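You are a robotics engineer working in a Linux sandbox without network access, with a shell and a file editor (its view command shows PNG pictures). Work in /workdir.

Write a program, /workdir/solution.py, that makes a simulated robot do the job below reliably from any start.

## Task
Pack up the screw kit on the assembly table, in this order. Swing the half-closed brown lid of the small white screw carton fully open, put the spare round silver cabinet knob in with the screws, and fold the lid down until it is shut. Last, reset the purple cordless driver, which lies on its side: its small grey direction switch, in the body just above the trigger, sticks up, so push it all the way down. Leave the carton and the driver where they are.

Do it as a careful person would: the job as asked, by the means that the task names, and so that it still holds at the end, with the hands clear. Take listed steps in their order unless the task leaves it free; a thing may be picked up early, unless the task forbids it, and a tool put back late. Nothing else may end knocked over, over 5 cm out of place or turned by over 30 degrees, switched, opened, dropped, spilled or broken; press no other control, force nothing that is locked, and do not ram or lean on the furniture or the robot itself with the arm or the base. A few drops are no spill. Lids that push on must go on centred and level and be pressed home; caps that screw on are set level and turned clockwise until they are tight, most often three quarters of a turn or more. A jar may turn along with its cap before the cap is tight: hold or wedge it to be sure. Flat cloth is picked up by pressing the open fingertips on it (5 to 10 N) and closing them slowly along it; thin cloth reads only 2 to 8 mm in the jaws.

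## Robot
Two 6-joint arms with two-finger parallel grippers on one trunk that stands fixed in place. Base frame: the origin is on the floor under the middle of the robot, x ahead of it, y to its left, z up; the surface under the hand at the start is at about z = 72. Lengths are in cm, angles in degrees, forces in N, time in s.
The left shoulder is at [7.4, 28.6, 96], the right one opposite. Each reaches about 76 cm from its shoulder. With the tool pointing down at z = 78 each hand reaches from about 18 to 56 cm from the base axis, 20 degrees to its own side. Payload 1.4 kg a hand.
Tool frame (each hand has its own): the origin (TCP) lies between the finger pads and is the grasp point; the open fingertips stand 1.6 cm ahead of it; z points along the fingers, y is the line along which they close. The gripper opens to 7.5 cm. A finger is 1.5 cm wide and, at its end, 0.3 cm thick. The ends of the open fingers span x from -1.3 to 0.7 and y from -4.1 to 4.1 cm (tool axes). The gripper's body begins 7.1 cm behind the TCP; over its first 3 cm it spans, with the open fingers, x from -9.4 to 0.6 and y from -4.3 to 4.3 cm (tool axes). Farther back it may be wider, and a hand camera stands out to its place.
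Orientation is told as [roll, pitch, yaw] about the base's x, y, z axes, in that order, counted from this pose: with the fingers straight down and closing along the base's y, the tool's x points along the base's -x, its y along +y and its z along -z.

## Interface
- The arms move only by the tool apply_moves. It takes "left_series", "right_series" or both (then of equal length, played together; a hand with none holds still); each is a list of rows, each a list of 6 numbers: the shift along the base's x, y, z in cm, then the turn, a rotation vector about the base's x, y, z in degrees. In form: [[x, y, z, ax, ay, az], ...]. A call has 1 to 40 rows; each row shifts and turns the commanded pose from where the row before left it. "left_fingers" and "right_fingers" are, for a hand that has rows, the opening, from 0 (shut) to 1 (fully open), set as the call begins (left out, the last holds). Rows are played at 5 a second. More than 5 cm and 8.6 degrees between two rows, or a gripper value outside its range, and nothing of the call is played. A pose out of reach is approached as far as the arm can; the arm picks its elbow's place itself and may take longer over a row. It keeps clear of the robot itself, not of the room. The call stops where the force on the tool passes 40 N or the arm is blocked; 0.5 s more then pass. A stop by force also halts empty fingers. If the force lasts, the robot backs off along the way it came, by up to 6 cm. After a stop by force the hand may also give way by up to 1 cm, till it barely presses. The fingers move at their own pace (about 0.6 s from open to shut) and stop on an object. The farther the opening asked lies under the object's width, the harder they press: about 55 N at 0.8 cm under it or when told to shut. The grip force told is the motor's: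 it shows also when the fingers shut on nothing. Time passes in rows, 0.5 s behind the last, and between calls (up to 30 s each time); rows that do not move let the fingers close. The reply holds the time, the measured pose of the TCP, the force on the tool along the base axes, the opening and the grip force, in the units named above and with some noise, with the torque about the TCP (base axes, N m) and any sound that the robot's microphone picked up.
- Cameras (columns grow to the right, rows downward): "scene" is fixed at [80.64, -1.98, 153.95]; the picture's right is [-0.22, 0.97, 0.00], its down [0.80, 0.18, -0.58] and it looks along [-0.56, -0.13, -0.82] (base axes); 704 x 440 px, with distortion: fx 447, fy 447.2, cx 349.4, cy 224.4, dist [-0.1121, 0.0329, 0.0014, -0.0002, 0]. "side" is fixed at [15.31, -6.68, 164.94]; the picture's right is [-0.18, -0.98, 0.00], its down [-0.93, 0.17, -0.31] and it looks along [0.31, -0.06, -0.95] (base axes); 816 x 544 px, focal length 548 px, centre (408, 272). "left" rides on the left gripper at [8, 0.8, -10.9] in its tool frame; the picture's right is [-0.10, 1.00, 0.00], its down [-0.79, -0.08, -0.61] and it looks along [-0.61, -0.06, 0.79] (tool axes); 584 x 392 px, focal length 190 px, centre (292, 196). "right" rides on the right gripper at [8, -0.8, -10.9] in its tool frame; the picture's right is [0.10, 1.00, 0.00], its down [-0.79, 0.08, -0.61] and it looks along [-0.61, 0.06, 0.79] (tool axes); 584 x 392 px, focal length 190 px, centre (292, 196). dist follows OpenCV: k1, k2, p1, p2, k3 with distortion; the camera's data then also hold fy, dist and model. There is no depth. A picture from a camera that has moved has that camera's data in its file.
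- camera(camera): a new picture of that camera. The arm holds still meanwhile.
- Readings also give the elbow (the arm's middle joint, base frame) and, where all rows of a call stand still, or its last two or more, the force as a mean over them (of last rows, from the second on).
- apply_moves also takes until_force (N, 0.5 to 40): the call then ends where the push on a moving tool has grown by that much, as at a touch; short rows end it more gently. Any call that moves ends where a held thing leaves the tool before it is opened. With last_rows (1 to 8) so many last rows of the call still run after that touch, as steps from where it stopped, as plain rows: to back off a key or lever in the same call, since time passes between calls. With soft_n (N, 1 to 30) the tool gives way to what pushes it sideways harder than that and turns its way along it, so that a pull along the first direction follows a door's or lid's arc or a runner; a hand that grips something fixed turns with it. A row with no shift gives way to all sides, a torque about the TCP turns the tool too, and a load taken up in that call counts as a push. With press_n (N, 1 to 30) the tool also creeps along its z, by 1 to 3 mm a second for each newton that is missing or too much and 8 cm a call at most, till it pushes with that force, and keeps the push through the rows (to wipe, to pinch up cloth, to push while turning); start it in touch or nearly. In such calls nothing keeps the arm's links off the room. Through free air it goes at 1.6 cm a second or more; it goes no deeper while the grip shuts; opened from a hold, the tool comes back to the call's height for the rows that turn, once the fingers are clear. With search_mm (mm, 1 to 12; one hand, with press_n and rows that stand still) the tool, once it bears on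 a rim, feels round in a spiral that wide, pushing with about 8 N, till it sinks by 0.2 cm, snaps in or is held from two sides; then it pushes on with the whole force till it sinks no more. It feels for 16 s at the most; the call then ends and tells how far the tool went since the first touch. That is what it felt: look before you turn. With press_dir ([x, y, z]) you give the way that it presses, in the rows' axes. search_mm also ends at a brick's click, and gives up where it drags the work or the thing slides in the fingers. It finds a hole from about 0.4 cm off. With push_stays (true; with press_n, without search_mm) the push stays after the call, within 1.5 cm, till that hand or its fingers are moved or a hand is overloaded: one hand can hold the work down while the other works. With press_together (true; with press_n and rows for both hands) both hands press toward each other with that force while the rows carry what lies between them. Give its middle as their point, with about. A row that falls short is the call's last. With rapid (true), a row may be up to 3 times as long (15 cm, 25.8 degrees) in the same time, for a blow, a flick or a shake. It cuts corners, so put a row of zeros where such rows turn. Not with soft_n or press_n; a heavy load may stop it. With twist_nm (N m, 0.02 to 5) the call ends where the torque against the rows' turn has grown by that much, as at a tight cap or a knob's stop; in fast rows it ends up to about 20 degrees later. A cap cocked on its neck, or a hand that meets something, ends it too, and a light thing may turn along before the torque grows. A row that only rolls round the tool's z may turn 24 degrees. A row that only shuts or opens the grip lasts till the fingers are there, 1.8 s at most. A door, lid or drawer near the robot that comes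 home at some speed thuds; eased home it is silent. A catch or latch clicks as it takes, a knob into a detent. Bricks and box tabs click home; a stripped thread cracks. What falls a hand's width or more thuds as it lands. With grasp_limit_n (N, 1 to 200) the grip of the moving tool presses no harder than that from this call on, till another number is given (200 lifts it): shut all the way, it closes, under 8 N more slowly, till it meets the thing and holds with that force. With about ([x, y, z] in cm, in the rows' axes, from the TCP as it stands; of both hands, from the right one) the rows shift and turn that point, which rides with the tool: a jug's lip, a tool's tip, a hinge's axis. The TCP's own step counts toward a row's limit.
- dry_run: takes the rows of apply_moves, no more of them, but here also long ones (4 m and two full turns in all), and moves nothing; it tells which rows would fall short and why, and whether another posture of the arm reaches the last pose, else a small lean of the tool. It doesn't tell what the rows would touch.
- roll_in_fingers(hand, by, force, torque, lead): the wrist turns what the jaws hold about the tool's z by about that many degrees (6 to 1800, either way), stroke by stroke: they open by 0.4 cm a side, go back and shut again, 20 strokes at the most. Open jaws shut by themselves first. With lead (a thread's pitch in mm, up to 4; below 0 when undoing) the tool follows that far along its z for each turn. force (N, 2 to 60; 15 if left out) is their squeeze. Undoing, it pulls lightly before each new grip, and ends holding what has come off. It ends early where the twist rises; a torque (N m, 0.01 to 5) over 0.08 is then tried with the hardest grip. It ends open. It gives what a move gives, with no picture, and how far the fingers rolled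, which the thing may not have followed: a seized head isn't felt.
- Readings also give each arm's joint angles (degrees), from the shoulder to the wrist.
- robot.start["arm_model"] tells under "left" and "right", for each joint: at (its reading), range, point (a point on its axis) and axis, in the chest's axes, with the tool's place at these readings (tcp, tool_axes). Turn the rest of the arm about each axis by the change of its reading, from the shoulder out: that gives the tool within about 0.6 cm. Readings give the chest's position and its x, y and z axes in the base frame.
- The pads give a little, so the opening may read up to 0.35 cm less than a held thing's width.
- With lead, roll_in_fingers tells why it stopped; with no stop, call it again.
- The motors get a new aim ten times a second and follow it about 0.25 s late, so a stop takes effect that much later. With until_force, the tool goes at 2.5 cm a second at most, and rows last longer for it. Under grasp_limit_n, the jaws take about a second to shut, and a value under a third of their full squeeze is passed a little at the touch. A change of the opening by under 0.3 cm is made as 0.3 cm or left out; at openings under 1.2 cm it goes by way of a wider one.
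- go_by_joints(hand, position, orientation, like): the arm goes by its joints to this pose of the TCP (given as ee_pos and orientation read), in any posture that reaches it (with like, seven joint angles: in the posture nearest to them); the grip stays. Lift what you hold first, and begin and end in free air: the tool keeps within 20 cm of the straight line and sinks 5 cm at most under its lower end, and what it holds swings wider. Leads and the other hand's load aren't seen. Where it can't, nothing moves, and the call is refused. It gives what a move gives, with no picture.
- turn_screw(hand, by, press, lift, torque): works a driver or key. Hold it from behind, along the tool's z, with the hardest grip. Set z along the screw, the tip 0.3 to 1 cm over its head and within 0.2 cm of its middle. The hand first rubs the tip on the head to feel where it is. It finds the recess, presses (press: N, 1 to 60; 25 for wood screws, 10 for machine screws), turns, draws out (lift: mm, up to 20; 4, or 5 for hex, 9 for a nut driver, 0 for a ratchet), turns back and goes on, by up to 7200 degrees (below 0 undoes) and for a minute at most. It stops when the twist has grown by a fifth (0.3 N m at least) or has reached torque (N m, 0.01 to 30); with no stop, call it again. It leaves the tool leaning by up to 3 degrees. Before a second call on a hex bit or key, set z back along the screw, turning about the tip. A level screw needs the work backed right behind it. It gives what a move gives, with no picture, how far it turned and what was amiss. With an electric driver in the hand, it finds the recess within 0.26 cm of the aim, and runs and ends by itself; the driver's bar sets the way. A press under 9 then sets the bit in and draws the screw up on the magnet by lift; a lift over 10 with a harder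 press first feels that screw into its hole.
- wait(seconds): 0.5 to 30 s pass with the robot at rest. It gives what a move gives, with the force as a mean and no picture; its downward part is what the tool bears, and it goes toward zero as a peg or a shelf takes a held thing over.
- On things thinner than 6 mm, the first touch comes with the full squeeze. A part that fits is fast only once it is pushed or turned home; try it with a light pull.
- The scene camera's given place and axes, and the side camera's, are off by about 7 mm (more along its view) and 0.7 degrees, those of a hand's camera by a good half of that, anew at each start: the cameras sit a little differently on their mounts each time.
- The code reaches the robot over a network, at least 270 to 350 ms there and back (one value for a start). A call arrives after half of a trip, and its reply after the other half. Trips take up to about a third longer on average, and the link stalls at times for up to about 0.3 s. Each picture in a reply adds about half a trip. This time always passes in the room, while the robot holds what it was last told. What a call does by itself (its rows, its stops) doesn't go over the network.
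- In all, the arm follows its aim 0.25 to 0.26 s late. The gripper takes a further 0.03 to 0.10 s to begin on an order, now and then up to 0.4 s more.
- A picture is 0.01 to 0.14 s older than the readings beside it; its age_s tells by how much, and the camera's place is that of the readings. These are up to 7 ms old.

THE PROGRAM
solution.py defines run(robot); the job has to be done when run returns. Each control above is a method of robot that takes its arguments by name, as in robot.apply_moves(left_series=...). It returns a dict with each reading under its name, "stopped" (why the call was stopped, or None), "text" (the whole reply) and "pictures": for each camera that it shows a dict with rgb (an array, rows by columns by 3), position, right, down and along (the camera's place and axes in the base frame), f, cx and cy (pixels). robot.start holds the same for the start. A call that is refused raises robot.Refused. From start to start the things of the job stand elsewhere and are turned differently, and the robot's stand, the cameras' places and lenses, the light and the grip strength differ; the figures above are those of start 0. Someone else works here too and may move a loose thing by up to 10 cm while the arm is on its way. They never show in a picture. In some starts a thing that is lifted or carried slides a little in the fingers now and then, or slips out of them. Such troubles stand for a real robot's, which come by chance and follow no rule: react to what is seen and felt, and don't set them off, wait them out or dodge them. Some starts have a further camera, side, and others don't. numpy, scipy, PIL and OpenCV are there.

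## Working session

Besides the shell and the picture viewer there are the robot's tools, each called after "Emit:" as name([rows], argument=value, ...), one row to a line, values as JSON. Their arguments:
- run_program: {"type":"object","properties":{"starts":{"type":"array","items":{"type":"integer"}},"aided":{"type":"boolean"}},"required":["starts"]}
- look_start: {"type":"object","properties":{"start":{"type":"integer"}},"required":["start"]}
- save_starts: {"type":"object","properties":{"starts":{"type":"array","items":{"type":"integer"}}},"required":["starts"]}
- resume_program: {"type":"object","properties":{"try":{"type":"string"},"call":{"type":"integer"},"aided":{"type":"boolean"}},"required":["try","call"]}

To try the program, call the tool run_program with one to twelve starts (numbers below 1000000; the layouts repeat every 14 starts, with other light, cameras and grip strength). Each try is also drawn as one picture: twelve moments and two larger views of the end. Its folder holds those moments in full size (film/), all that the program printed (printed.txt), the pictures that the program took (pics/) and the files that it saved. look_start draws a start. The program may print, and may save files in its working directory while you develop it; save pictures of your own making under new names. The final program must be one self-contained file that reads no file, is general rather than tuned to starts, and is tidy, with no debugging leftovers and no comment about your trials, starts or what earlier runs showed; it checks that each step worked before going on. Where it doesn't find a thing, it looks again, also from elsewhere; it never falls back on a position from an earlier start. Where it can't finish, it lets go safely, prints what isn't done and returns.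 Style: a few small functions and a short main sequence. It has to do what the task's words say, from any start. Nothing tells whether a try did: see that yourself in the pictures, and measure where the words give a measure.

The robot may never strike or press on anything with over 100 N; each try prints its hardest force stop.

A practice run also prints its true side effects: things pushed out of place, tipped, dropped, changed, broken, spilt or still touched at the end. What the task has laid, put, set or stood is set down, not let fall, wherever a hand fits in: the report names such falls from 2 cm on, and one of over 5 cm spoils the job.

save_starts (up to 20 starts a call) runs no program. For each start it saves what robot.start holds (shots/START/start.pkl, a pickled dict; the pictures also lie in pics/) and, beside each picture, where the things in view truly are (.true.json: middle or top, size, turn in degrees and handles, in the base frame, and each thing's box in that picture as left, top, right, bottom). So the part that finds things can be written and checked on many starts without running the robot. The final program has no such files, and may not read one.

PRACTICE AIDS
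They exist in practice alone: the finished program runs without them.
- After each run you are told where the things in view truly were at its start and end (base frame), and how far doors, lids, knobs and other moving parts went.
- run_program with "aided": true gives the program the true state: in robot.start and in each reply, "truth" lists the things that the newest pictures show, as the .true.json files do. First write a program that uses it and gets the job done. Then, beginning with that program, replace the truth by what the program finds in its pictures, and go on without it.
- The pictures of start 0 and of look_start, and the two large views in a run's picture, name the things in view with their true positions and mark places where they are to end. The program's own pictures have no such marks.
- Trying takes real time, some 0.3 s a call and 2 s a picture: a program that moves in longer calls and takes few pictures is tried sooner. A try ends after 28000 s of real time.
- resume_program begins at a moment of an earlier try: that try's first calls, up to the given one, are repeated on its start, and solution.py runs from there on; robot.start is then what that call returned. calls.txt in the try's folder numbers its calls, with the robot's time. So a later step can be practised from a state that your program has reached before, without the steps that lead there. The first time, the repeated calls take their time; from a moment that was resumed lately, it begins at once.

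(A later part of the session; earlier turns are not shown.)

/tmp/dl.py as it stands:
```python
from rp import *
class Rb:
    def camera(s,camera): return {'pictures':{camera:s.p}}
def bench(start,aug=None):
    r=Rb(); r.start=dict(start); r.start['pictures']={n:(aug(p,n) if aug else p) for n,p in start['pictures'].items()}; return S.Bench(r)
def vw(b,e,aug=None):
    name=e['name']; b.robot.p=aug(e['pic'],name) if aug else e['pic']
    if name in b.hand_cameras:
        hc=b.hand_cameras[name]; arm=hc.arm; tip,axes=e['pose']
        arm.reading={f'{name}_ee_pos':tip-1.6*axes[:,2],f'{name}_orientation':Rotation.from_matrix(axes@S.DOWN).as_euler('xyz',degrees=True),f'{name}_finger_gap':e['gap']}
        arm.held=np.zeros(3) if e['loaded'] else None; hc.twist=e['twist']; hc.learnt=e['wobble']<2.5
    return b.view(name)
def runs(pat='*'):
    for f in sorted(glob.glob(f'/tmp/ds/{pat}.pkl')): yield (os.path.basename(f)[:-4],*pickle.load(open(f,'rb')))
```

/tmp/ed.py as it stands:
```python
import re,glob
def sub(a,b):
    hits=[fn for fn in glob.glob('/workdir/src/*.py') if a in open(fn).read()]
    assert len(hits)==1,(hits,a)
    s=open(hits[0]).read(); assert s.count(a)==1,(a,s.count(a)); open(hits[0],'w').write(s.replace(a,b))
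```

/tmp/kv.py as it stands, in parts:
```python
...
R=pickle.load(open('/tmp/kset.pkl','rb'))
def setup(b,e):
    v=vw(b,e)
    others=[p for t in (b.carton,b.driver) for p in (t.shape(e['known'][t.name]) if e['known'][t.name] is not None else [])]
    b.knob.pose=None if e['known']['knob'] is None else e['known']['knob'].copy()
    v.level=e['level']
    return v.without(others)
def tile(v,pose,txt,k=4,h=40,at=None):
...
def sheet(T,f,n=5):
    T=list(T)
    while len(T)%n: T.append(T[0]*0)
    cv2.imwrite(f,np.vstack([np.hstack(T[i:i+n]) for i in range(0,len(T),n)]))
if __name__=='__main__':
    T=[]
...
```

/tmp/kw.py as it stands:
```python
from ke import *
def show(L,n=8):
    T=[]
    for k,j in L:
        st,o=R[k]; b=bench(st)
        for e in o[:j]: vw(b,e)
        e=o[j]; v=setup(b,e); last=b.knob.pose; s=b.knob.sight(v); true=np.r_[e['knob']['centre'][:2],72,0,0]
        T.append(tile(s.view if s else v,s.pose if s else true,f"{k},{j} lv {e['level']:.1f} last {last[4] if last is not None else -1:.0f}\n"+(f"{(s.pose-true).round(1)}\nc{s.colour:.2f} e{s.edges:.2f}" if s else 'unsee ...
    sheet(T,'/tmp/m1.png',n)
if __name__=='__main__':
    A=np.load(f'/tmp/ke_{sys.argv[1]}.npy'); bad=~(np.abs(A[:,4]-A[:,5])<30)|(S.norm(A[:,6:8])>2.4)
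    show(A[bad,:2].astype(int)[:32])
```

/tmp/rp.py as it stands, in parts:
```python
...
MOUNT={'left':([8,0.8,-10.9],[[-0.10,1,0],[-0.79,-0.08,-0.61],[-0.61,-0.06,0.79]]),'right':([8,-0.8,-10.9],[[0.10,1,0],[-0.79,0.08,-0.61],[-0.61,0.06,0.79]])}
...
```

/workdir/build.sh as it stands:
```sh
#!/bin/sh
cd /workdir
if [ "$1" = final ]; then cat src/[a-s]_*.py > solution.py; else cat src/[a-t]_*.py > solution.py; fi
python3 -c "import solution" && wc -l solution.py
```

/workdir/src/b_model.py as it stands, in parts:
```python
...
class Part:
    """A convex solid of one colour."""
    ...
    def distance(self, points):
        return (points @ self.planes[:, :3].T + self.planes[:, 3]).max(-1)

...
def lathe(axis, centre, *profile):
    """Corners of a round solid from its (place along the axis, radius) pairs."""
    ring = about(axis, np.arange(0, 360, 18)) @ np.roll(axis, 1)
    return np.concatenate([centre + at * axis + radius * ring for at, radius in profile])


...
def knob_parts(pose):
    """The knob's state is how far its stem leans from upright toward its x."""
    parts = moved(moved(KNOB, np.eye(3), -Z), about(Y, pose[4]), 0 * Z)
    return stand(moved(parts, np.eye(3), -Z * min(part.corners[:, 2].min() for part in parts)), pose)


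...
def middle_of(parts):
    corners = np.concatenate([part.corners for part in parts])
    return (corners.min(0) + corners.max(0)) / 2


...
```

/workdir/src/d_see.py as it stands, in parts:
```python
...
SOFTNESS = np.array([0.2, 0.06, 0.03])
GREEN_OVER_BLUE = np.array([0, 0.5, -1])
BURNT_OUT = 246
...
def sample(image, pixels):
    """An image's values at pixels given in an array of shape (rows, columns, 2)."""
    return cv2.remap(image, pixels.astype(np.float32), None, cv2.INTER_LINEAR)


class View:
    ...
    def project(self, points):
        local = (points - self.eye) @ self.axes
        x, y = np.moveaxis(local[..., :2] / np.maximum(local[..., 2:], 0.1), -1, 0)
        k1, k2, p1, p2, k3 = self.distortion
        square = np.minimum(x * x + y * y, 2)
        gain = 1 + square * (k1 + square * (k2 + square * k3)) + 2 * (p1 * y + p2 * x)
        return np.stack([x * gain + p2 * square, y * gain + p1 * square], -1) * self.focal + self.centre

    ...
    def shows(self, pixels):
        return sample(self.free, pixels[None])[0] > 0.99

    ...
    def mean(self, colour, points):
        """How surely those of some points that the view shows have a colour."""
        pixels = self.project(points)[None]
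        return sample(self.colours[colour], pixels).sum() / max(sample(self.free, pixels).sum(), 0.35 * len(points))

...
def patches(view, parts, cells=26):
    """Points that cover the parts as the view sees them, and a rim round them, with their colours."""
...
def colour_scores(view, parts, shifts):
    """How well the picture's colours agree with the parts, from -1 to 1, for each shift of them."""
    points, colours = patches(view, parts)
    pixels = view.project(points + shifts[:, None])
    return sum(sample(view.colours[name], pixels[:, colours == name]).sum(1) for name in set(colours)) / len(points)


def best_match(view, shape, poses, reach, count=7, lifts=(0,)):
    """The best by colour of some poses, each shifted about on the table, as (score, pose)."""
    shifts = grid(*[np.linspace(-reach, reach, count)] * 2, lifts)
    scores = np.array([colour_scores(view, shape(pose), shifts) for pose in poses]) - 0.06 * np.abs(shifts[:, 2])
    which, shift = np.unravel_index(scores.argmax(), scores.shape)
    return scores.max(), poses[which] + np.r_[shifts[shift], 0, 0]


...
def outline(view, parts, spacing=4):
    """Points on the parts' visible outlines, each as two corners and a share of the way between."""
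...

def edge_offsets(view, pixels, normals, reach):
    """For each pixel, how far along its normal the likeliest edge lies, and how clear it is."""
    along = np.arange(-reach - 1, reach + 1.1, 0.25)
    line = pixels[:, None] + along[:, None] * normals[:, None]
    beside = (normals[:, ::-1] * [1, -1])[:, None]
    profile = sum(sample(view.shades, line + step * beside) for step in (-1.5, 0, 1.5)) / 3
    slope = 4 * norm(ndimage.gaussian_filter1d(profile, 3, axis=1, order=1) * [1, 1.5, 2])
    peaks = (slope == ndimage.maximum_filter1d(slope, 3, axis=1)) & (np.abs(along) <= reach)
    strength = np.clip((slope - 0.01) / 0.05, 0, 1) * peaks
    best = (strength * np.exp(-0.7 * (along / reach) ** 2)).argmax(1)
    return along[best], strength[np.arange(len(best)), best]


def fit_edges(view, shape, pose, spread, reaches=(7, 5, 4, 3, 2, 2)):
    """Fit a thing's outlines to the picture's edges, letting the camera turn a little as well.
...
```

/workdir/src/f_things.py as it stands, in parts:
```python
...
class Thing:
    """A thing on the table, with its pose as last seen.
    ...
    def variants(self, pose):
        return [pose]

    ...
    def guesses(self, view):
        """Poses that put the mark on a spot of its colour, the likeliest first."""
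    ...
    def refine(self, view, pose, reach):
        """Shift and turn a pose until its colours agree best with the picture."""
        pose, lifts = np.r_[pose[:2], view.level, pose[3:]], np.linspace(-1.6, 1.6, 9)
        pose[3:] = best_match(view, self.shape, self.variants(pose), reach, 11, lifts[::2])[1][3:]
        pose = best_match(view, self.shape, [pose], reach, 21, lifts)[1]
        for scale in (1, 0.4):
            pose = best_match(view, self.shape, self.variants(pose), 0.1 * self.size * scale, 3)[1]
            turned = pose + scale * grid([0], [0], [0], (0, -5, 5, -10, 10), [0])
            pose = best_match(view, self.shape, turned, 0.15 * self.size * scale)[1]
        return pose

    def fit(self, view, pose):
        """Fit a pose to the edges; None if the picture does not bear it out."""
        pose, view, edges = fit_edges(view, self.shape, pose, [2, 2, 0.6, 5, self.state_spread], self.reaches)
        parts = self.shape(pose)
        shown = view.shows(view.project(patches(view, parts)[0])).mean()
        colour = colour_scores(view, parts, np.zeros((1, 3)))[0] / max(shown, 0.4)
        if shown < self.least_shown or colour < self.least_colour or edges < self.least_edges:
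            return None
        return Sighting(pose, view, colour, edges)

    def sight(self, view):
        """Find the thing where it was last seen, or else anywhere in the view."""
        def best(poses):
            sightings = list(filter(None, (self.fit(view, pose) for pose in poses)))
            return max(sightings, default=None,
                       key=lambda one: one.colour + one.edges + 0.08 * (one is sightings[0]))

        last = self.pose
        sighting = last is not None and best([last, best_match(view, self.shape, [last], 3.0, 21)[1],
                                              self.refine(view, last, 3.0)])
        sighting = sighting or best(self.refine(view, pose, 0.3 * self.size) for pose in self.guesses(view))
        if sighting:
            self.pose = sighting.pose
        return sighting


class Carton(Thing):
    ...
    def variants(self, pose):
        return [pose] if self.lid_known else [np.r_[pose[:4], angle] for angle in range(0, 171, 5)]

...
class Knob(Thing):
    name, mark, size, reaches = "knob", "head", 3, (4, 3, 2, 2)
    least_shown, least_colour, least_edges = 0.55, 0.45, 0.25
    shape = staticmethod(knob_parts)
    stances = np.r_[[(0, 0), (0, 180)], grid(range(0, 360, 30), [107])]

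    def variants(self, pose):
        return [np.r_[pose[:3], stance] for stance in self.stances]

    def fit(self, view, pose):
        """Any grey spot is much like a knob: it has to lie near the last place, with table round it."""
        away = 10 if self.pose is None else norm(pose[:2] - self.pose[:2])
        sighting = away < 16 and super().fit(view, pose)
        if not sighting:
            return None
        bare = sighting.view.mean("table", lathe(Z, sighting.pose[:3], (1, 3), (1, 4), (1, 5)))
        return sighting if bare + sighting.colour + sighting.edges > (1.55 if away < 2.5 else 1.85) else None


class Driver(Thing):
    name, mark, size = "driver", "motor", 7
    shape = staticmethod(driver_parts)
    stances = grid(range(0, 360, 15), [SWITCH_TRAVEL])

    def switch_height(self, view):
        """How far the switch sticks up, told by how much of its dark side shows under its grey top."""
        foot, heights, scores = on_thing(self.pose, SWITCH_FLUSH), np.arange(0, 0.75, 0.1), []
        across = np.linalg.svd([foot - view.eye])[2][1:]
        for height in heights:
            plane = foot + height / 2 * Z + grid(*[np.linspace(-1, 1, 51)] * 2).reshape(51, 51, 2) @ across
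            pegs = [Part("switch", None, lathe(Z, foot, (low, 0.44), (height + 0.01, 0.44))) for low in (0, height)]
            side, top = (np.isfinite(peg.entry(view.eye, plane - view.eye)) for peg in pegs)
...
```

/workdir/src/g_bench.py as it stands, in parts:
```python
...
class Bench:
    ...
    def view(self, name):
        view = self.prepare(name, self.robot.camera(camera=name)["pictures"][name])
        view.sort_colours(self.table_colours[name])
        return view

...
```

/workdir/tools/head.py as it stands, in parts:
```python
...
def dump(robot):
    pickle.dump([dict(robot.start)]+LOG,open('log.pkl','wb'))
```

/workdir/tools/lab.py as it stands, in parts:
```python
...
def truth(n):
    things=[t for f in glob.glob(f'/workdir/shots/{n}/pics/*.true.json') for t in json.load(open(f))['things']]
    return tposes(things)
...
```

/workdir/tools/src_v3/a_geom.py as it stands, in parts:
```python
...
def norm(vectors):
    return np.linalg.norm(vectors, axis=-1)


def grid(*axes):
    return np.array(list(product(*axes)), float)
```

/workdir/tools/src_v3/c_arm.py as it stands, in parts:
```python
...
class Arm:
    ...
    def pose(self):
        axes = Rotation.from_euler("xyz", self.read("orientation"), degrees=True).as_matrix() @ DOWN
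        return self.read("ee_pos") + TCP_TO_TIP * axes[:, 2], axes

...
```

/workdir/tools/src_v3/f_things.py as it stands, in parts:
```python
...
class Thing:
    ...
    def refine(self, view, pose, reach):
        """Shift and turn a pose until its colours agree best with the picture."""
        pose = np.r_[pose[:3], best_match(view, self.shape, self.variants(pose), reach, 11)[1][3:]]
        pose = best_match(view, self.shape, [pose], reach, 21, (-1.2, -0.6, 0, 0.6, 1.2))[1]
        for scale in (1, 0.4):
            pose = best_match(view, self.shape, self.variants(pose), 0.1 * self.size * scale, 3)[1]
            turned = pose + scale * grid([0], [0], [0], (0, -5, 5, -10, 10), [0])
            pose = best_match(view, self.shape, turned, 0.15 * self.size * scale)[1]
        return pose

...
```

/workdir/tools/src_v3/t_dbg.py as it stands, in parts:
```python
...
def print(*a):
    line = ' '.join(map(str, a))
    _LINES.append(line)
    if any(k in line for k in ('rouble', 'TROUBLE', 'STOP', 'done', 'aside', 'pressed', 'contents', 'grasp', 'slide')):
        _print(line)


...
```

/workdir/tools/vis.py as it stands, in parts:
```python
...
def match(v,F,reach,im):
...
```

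View /tmp/m1.png

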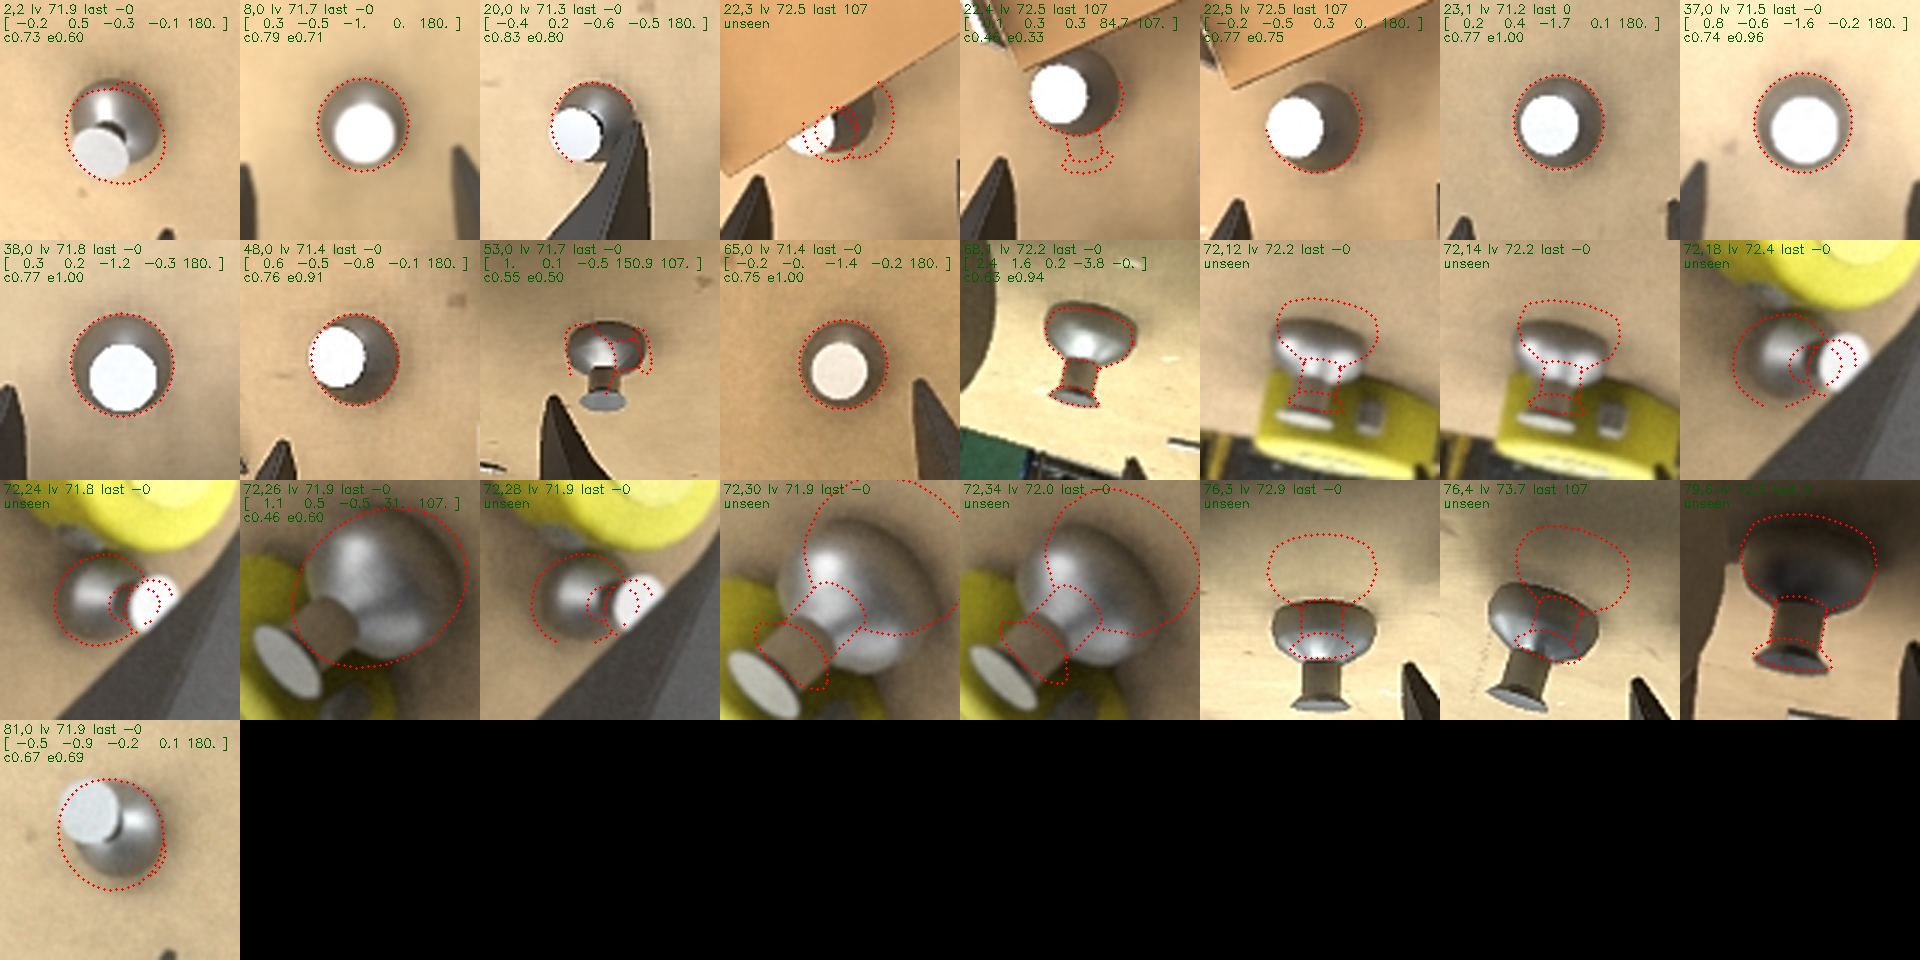

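```bash
cd /tmp && python3 - <<'E'
from ed import sub
sub('''lathe(Z, 0, (1.45, 0.58), (2.43, 0.58))),
        Part("flange", "steel", lathe(Z, 0, (2.43, 0.58), (2.72, 0.91)))]''','''lathe(Z, 0, (1.45, 0.58), (2.3, 0.58))),
        Part("flange", "steel", lathe(Z, 0, (2.3, 0.48), (2.72, 0.91)))]''')
E
cd /workdir && ./build.sh && cd /tmp && cat > p2.py <<'E'
import os
SAT=float(os.environ.get('SAT',0.4)); POW=float(os.environ.get('POW',0.5)); CW=float(os.environ.get('CW',0.5)); ZW=float(os.environ.get('ZW',0.04)); B0=float(os.environ.get('B0',0.5))
def edge_scores(view, parts, shifts):
    corners = np.concatenate([part.corners for part in parts])
    spacing = 0.25 * view.focal[0] / norm(corners[0] - view.eye)
    first, second, share = outline(view, parts, spacing)
    if len(share) < 8:
        return np.zeros(len(shifts))
    normals = (view.project(corners[second]) - view.project(corners[first]))[:, ::-1] * [1, -1]
    normals /= norm(normals)[:, None] + 1e-12
    pixels = view.project(corners[first] + share * (corners[second] - corners[first]) + shifts[:, None])
    steps = sample(view.shades, pixels + normals) - sample(view.shades, pixels - normals)
    return (np.minimum(norm(steps * [1, 1.5, 2]) / SAT, 1) ** POW - B0).sum(1) / 50

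def _refine(self, view, pose, reach):
    found = []
    for stance in self.variants(np.r_[pose[:2], view.level]):
        stance = best_match(view, self.shape, [stance], reach, 15, (-1.2, 0, 1.2))[1]
        for scale in (1, 0.3):
            ray = middle_of(self.shape(stance)) - view.eye
            across = np.linspace(-1, 1, 13 if scale == 1 else 7)
            shifts = scale * grid(np.linspace(-3, 3, 9), across, across) @ np.linalg.svd([ray])[2]
            scores = edge_scores(view, self.shape(stance), shifts) - ZW * (stance[2] + shifts[:, 2] - view.level) ** 2
            stance = stance + np.r_[shifts[scores.argmax()], 0, 0]
        found.append((scores.max() + CW * colour_scores(view, self.shape(stance), np.zeros((1, 3)))[0], stance))
    return max(found, key=lambda one: one[0])[1]
Knob.refine = _refine
Knob.least_colour = float(os.environ.get('LC',0.3))
E
time PATCH=p2.py python3 ke.py v2 && PATCH=p2.py python3 kw.py v2
```

```text
1707 solution.py
steep 219 unseen 1 wrong stance 3 z-level [-0.46 -0.26 -0.03  0.15  0.45] xy [0.33 0.84 1.51] edges 0.940
flat 92 unseen 2 wrong stance 3 z-level [-0.47 -0.27  0.07  0.33  0.98] xy [0.61 1.43 2.84] edges 0.925
309 [0.49 0.4  0.05] spread [0.12 0.19 0.05] | 314 [0.19 0.49 0.56] spread [0.11 0.07 0.05] | 316 [ 0.25 -0.21 -0.41] spread [0.02 0.09 0.06] | 319 [-0.1  -0.59 -0.23] spread [0.03 0.12 0.18] | 345 [ 0.35 -0.84  1.3 ] spread [0.24 0.32 0.18] | 
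[[  9.     0.   110.    16.31   0.   107.     0.81  -0.16   0.16]
 [ 22.     4.    11.    13.33   0.   107.     0.13   0.34   0.32]
 [ 53.     0.   302.    59.24   0.   107.     1.1    0.5   -0.57]
 [ 69.    14.   309.    69.91   0.   107.     1.47  -0.41  -0.39]
 [ 72.    12.   351.    74.91   0.      nan    nan    nan    nan]
 [ 72.    26.   351.    60.74   0.   107.     1.23   0.83  -0.49]
 [ 72.    28.   351.    36.64   0.      nan    nan    nan    nan]
 [ 72.    30.   351.    63.46   0.      nan    nan    nan    nan]
 [ 81.     0.   316.    25.62   0.   180.    -0.03  -0.78  -0.42]]
real	1m27.771s
user	2m48.637s
sys	0m2.347s
```

View /tmp/m1.png

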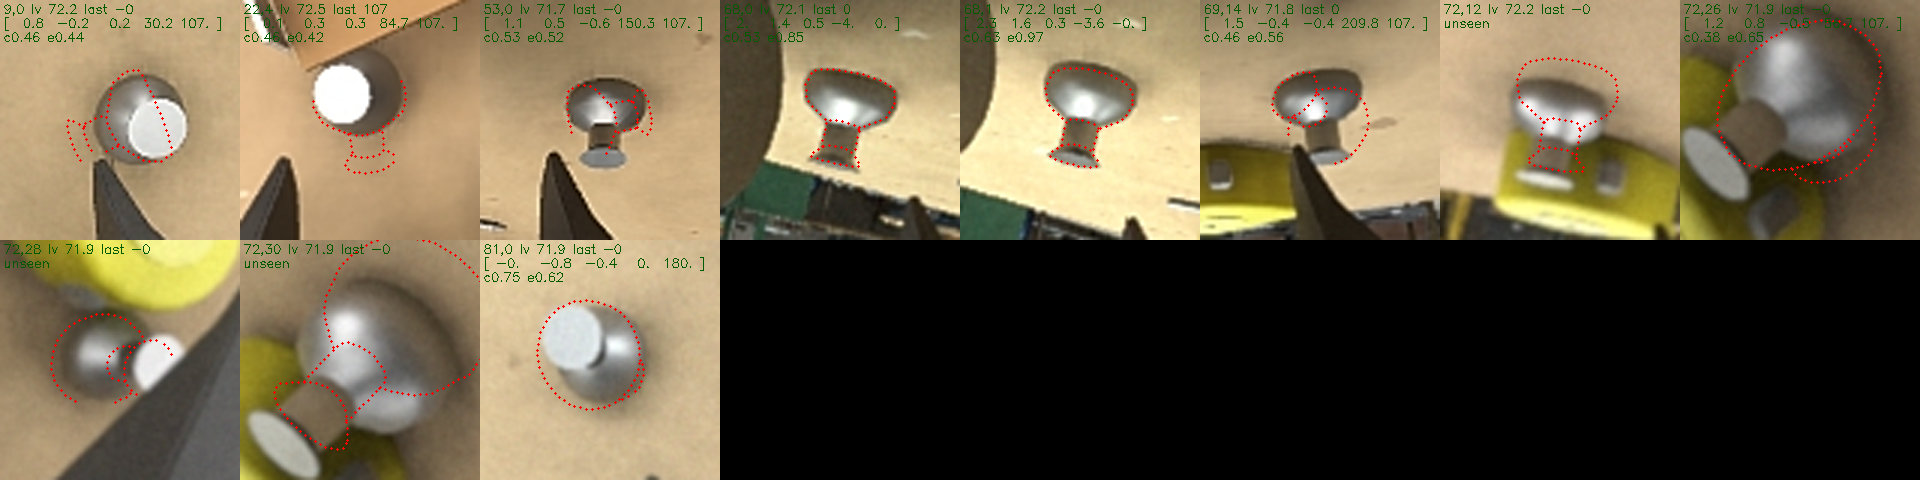

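```bash
cd /tmp && sed -i 's|\*\* POW - B0).sum(1) / 50|** POW - B0).__mul__(sample(view.free, pixels)).sum(1) / 50|' p2.py && cat > kd.py <<'E'
from ke import *
T=[]
fit0=S.Thing.fit
def fit(self,view,pose):
    p,v,edges=S.fit_edges(view,self.shape,pose,[2,2,.6,5,.001],self.reaches); parts=self.shape(p)
    shown=v.shows(v.project(S.patches(v,parts)[0])).mean(); c=S.colour_scores(v,parts,np.zeros((1,3)))[0]/max(shown,.4)
    bare=v.mean('table',S.lathe(S.Z,p[:3],(1,3),(1,4),(1,5)))
    w=S.copy.copy(v); w.rgb=(v.rgb*(0.6+0.4*v.free[...,None])).astype(np.uint8)
    T.append(tile(w,p,f"{K} {p[2:].round(1)}\nsh{shown:.2f} c{c:.2f} e{edges:.2f} b{bare:.2f}\nes{S.edge_scores(v,parts,np.zeros((1,3)))[0]:.2f}",3)); return fit0(self,view,pose)
S.Thing.fit=fit
for K in eval(sys.argv[1]):
    k,j=K; st,o=R[k]; b=bench(st)
    for e in o[:j]: vw(b,e)
    v=setup(b,o[j]); b.knob.sight(v)
sheet(T[:32],'/tmp/m1.png',8)
E
PATCH=p2.py python3 kd.py "[(9,0),(22,4),(53,0),(69,14),(81,0),(72,12),(72,26),(68,1)]"
```

```text
(no output)
```

View /tmp/m1.png

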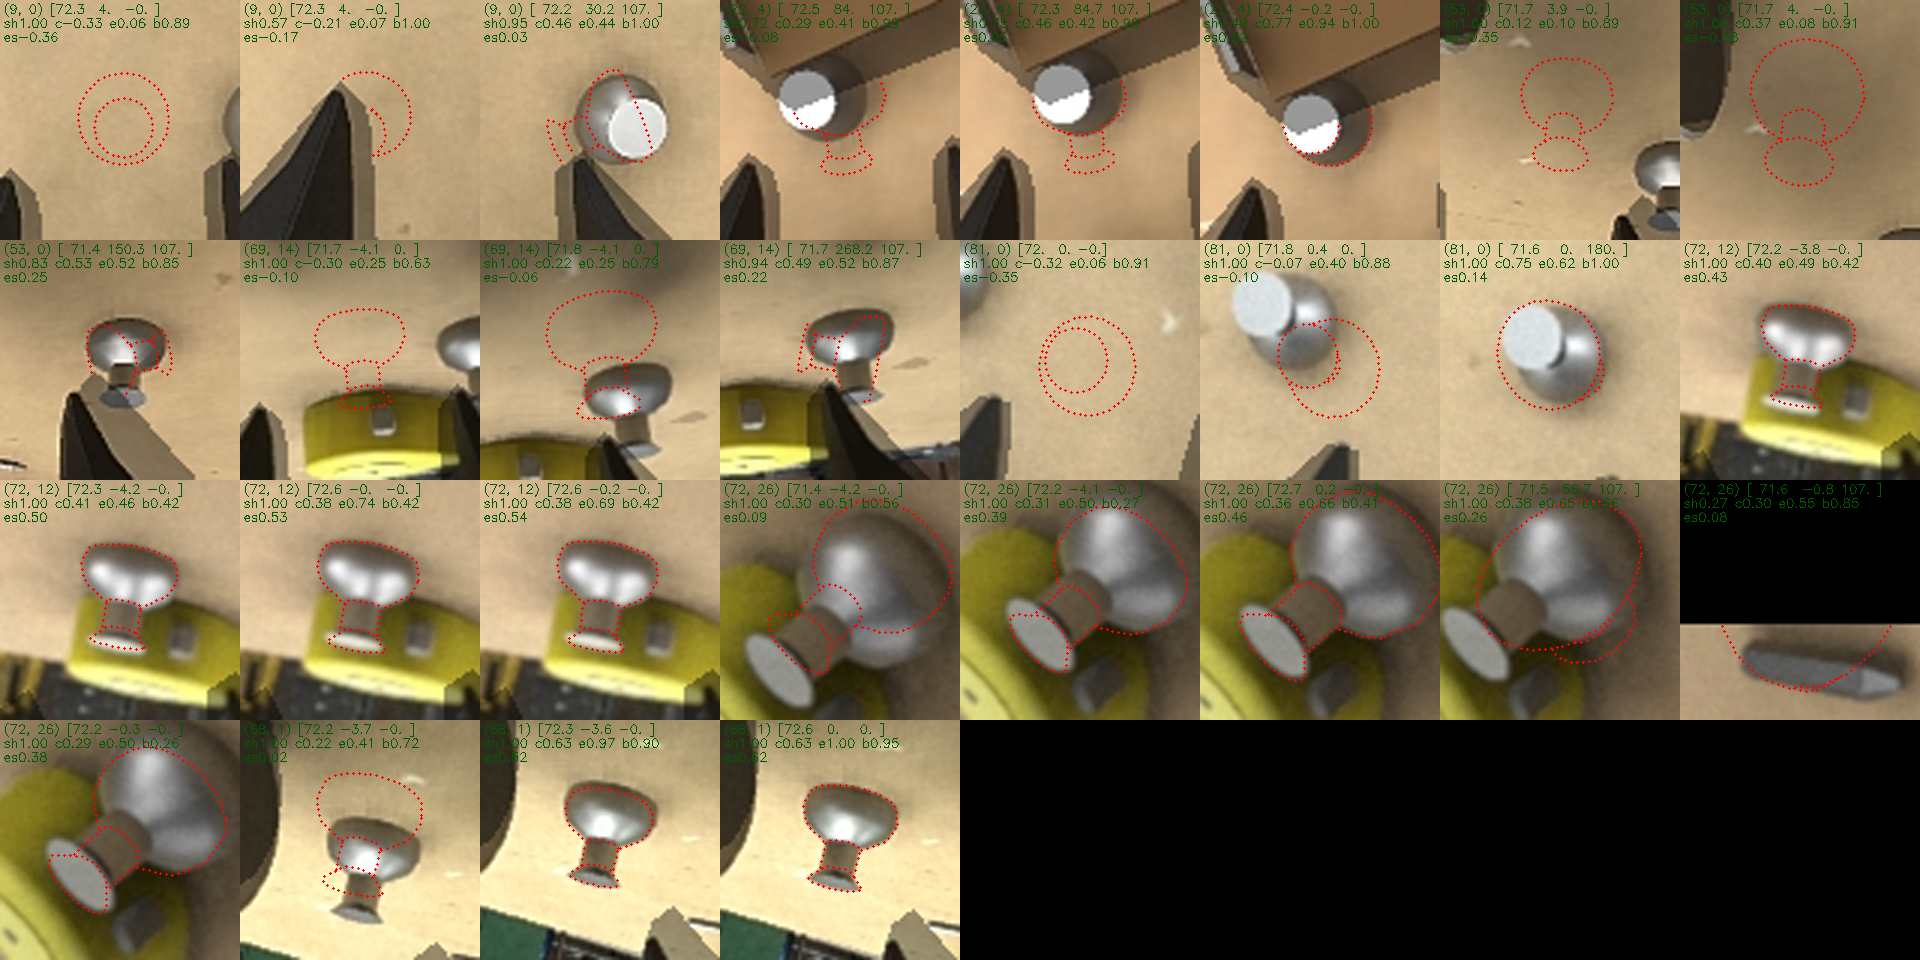

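```bash
cd /tmp && python3 - <<'E'
from ed import sub
sub('''def edge_offsets(view, pixels, normals, reach):''','''def edge_scores(view, parts, shifts):
    """How much of the parts' outlines lies on edges, less what does not, for each shift of them."""
    corners = np.concatenate([part.corners for part in parts])
    first, second, share = outline(view, parts, 0.25 * view.focal[0] / norm(corners[0] - view.eye))
    if len(share) < 8:
        return np.zeros(len(shifts))
    normals = (view.project(corners[second]) - view.project(corners[first]))[:, ::-1] * [1, -1]
    normals /= norm(normals)[:, None] + 1e-12
    pixels = view.project(corners[first] + share * (corners[second] - corners[first]) + shifts[:, None])
    contrast = norm((sample(view.shades, pixels + normals) - sample(view.shades, pixels - normals)) * CONTRAST)
    return ((np.sqrt(np.minimum(contrast / 0.4, 1)) - 0.5) * sample(view.free, pixels)).sum(1) / 50


def edge_offsets(view, pixels, normals, reach):''')
sub("order=1) * [1, 1.5, 2])","order=1) * CONTRAST)")
sub("GREEN_OVER_BLUE = np","CONTRAST = np.array([1, 1.5, 2])\nGREEN_OVER_BLUE = np")
sub('''        pose, lifts = np.r_[pose[:2], view.level, pose[3:]], np.linspace(-1.6, 1.6, 9)
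        pose[3:] = best_match(view, self.shape, self.variants(pose), reach, 11, lifts[::2])[1][3:]
        pose = best_match(view, self.shape, [pose], reach, 21, lifts)[1]''','''        pose = np.r_[pose[:3], best_match(view, self.shape, self.variants(pose), reach, 11)[1][3:]]
        pose = best_match(view, self.shape, [pose], reach, 21, (-1.2, -0.6, 0, 0.6, 1.2))[1]''')
sub('''    def fit(self, view, pose):
        """Fit a pose to the edges; None''','''    def near(self, view, last):
        """Poses worth fitting round the last one."""
        return [last, best_match(view, self.shape, [last], 3.0, 21)[1], self.refine(view, last, 3.0)]

    def fit(self, view, pose):
        """Fit a pose to the edges; None''')
sub('''        last = self.pose
        sighting = last is not None and best([last, best_match(view, self.shape, [last], 3.0, 21)[1],
                                              self.refine(view, last, 3.0)])
''','''        sighting = self.pose is not None and best(self.near(view, self.pose))
''')
sub('''        return [np.r_[pose[:3], stance] for stance in self.stances]

''','''        return [np.r_[pose[:3], stance] for stance in self.stances]

    def near(self, view, last):
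        return [self.refine(view, last, 3.0)]

    def sharpen(self, view, pose):
        """Shift a pose across the line of sight and along it until its outline lies on edges, as (score, pose)."""
        pose = best_match(view, self.shape, [pose], 1.5, 9, (-1, 0, 1))[1]
        for scale, count in ((1, 13), (0.3, 7)):
            parts, across = self.shape(pose), np.linspace(-1, 1, count)
            sight_axes = np.linalg.svd([middle_of(parts) - view.eye])[2]
            shifts = scale * grid(np.linspace(-3, 3, 9), across, across) @ sight_axes
            scores = edge_scores(view, parts, shifts) - 0.04 * (pose[2] + shifts[:, 2] - view.level) ** 2
            pose = pose + np.r_[shifts[scores.argmax()], 0, 0]
        return scores.max() + 0.5 * colour_scores(view, self.shape(pose), np.zeros((1, 3)))[0], pose

    def refine(self, view, pose, reach):
        """Steel mirrors what is round it, so colour tells only its rough place; edges tell stance and distance."""
        lean = 0 if self.pose is None else self.pose[4]
        spot = best_match(view, self.shape, self.variants(np.r_[pose[:2], view.level]), reach, 11, (-1.2, 0, 1.2))[1]
        matches = [self.sharpen(view, stance) for stance in self.variants(spot)]
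        return max(matches, key=lambda match: match[0] + 0.06 * (abs(match[1][4] - lean) < 1))[1]

''')
sub("least_shown, least_colour, least_edges = 0.55, 0.45, 0.25","least_shown, least_colour, least_edges = 0.45, 0.3, 0.25")
sub("grid(range(0, 360, 30), [107])]","grid(range(0, 360, 20), [107])]")
E
cd /workdir && ./build.sh && cd /tmp && time python3 ke.py v3 && python3 - <<'E'
import sys; sys.argv=['',"v3"]
from kw import *
A=np.load('/tmp/ke_v3.npy'); bad=~(np.abs(A[:,4]-A[:,5])<30); m=(A[:,4]>5)
print(m.sum()); print('colour',np.percentile(A[~bad,10],[0,2,5,50]),'edges',np.percentile(A[~bad,11],[0,2,5,50]))
show(np.r_[A[bad,:2],A[m,:2]].astype(int)[:32])
E
```

```text
1743 solution.py
steep 219 unseen 1 wrong stance 0 z-level [-0.45 -0.25 -0.03  0.16  0.5 ] xy [0.32 0.82 1.51] edges 0.938
flat 92 unseen 3 wrong stance 1 z-level [-0.47 -0.26  0.08  0.33  0.96] xy [0.63 1.22 1.74] edges 0.935
309 [0.45 0.36 0.06] spread [0.14 0.19 0.04] | 314 [0.19 0.49 0.56] spread [0.11 0.07 0.05] | 316 [ 0.26 -0.2  -0.42] spread [0.02 0.09 0.06] | 319 [-0.12 -0.59 -0.21] spread [0.05 0.12 0.18] | 345 [ 0.36 -0.85  1.3 ] spread [0.24 0.32 0.17] | 
[[ 72.    12.   351.    74.91   0.      nan    nan    nan    nan]
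 [ 72.    14.   351.    75.09   0.      nan    nan    nan    nan]
 [ 72.    26.   351.    60.74   0.   107.     1.31   0.8   -0.52]
 [ 72.    28.   351.    36.64   0.      nan    nan    nan    nan]
 [ 72.    30.   351.    63.46   0.      nan    nan    nan    nan]]
5
colour [0.34 0.49 0.58 0.78] edges [0.56 0.67 0.74 0.97]
real	1m56.618s
user	3m44.452s
sys	0m1.113s
```

View /tmp/m1.png

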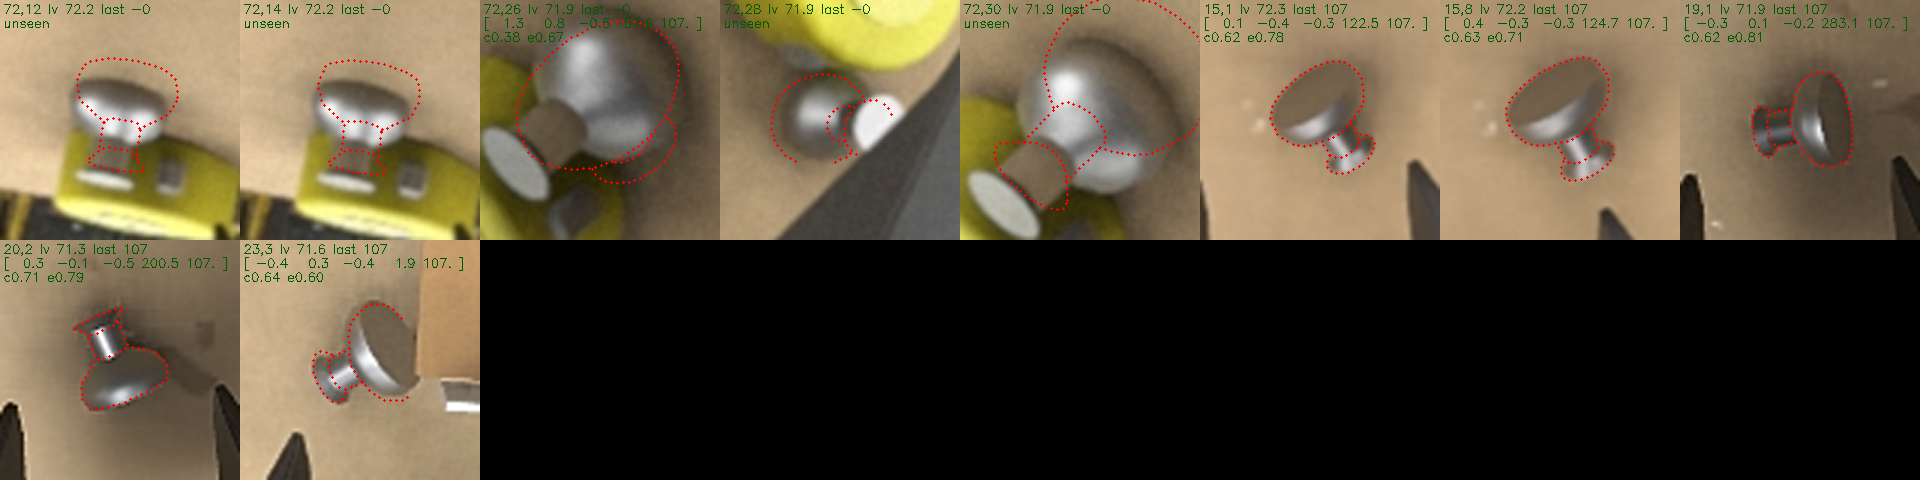

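```bash
cd /tmp && cat > fset.py <<'E'
"""Collect far pictures (fixed cameras, hand survey views) with truth."""
from dl import *
from multiprocessing import Pool
def job(f):
    try: L=pickle.load(open(f,'rb'))
    except Exception: return []
    st=L[0]
    if 'arm_model' not in st or len(st['pictures'])<3: return []
    out=[]; n={}
    for i,e in enumerate(L[1:],1):
        if not isinstance(e,dict) or 'known' not in e or not e.get('truth') or e.get('loaded',False): continue
        name=list(e['pictures'])[0]; T={t['name']:t for t in e['truth']}; k=T.get('cabinet knob'); p=e['pictures'][name]
        if name in MOUNT and 'twist' not in e: continue
        nxt=L[i+1]['known'] if i+1<len(L) and 'known' in L[i+1] else e['known']
        if nxt['carton'] is None or nxt['driver'] is None: continue
        if k and S.norm(np.array(p['position'])-k['centre'])<24: continue
        if k and (S.norm(k['centre'][:2]-nxt['carton'][:2])<6 or k['foot_top_z'][0]>72.15): k=None
        key=(name in MOUNT and 'hand' or name,k is None); n[key]=n.get(key,0)+1
        if n[key]>1: continue
        out.append(dict(f=f,i=i,name=name,pic=p,pose=e.get('pose'),gap=e.get('gap'),loaded=False,twist=e.get('twist'),wobble=e.get('wobble'),known=nxt,knob=k,level=72.,tag=e['tag']))
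    return [({k:v for k,v in st.items() if k!='truth'},out)] if out else []
if __name__=='__main__':
    F=[f for f in sorted(glob.glob('/workdir/runs/0*/log.pkl')) if int(f.split('/')[-2][:3])>=16]
    with Pool(2) as p: R=sum(p.map(job,F,1),[])
    pickle.dump(R,open('/tmp/fset.pkl','wb')); E=[e for _,o in R for e in o]
    import collections; print(len(R),len(E),collections.Counter((e['name'],e['knob'] is None) for e in E))
E
python3 fset.py; cat > fe.py <<'E'
"""Every candidate's measures, true or false, in far pictures."""
import kv
from kv import *
from multiprocessing import Pool
cv2.setNumThreads(1)
F=pickle.load(open('/tmp/fset.pkl','rb'))
def measures(v,pose):
    p,v,edges=S.fit_edges(v,S.knob_parts,pose,[2,2,.6,5,.001],S.Knob.reaches); parts=S.knob_parts(p)
    shown=v.shows(v.project(S.patches(v,parts)[0])).mean(); c=S.colour_scores(v,parts,np.zeros((1,3)))[0]/max(shown,.4)
    return p,[shown,c,edges,v.mean('table',S.lathe(S.Z,p[:3],(1,3),(1,4),(1,5))),S.edge_scores(v,parts,np.zeros((1,3)))[0]]
def job(k):
    st,o=F[k]; b=bench(st); rows=[]
    for j,e in enumerate(o):
        v=setup(b,e); b.knob.pose=None; t=e['knob']
        for g in b.knob.guesses(v):
            p,m=measures(v,b.knob.refine(v,g,0.9))
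            rows.append([k,j,['scene','side','left','right'].index(e['name']),S.norm(p[:2]-t['centre'][:2]) if t else 99,t['tilt'] if t else -1,*p,*m,S.norm(p[:3]-v.eye)])
    return rows
if __name__=='__main__':
    with Pool(2) as p: A=np.array(sum(p.map(job,range(len(F)),1),[]),float)
    np.save('/tmp/fe.npy',A); print(len(A))
E
time python3 fe.py
```

```text
89 250 Counter({('scene', False): 83, ('right', False): 51, ('left', False): 38, ('left', True): 37, ('right', True): 23, ('side', False): 13, ('scene', True): 3, ('side', True): 2})
750
real	4m50.838s
user	9m26.218s
sys	0m2.265s
```

```bash
cd /tmp && cat > fa.py <<'E'
from kv import *
F=pickle.load(open('/tmp/fset.pkl','rb'))
A=np.load('/tmp/fe.npy'); sh,c,e,b,es,d=A[:,10:].T; true=A[:,3]<3.5; hand=A[:,2]>1
for nm,m in (('fixed',~hand),('hand',hand)):
    for t in (1,0):
        q=m&(true==t)&(sh>=.45)&(c>=.3)&(e>=.25); pc=[0,2,10,50] if t else [50,90,98,100]
        print(nm,t,(m&(true==t)).sum(),q.sum(),'c',np.percentile(c[q],pc),'e',np.percentile(e[q],pc),'b',np.percentile(b[q],pc),'es',np.percentile(es[q],pc),'sum',np.percentile((c+e+b)[q],pc))
    q=m&true&(sh>=.45)&(c+e+b>1.85); print(' stance wrong',(np.abs(A[q,4]-A[q,9])>30).sum(),'of',q.sum(),'pictures with knob',len({(r[0],r[1]) for r in A[m&(A[:,4]>=0)]}))
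ok=(sh>=.45)&(c>=.3)&(e>=.25)
L=[i for i in np.argsort(-(c+e+b)) if ok[i] and not true[i]][:16]+[i for i in np.argsort(c+e+b) if true[i]][:16]
T=[]
for i in L:
    st,o=F[int(A[i,0])]; x=o[int(A[i,1])]; v=setup(bench(st),x)
    T.append(tile(v,A[i,5:10],f"{x['f'][-15:-8]} {x['name']} d{A[i,3]:.1f}\nsh{sh[i]:.2f} c{c[i]:.2f} e{e[i]:.2f}\nb{b[i]:.2f} es{es[i]:.2f} ={c[i]+e[i]+b[i]:.2f}",5,24))
sheet(T,'/tmp/m1.png',8)
E
python3 fa.py
```

```text
fixed 1 92 92 c [0.64 0.65 0.67 0.74] e [0.81 0.87 0.9  1.  ] b [0.9  0.93 0.96 1.  ] es [0.42 0.47 0.53 0.57] sum [2.48 2.58 2.62 2.71]
fixed 0 211 155 c [0.43 0.54 0.59 0.65] e [0.43 0.54 0.68 0.79] b [-0.15  0.15  0.26  0.45] es [0.06 0.15 0.21 0.24] sum [0.7  1.1  1.25 1.56]
 stance wrong 0 of 92 pictures with knob 96
hand 1 56 56 c [0.4  0.41 0.49 0.7 ] e [0.44 0.45 0.67 0.94] b [-0.    0.02  0.35  0.92] es [0.17 0.17 0.37 0.56] sum [0.87 0.9  1.65 2.53]
hand 0 391 230 c [0.48 0.59 0.63 0.82] e [0.41 0.61 0.78 0.92] b [-0.13  0.38  0.83  0.97] es [0.03 0.25 0.38 0.48] sum [0.77 1.4  2.12 2.56]
 stance wrong 0 of 49 pictures with knob 89
```

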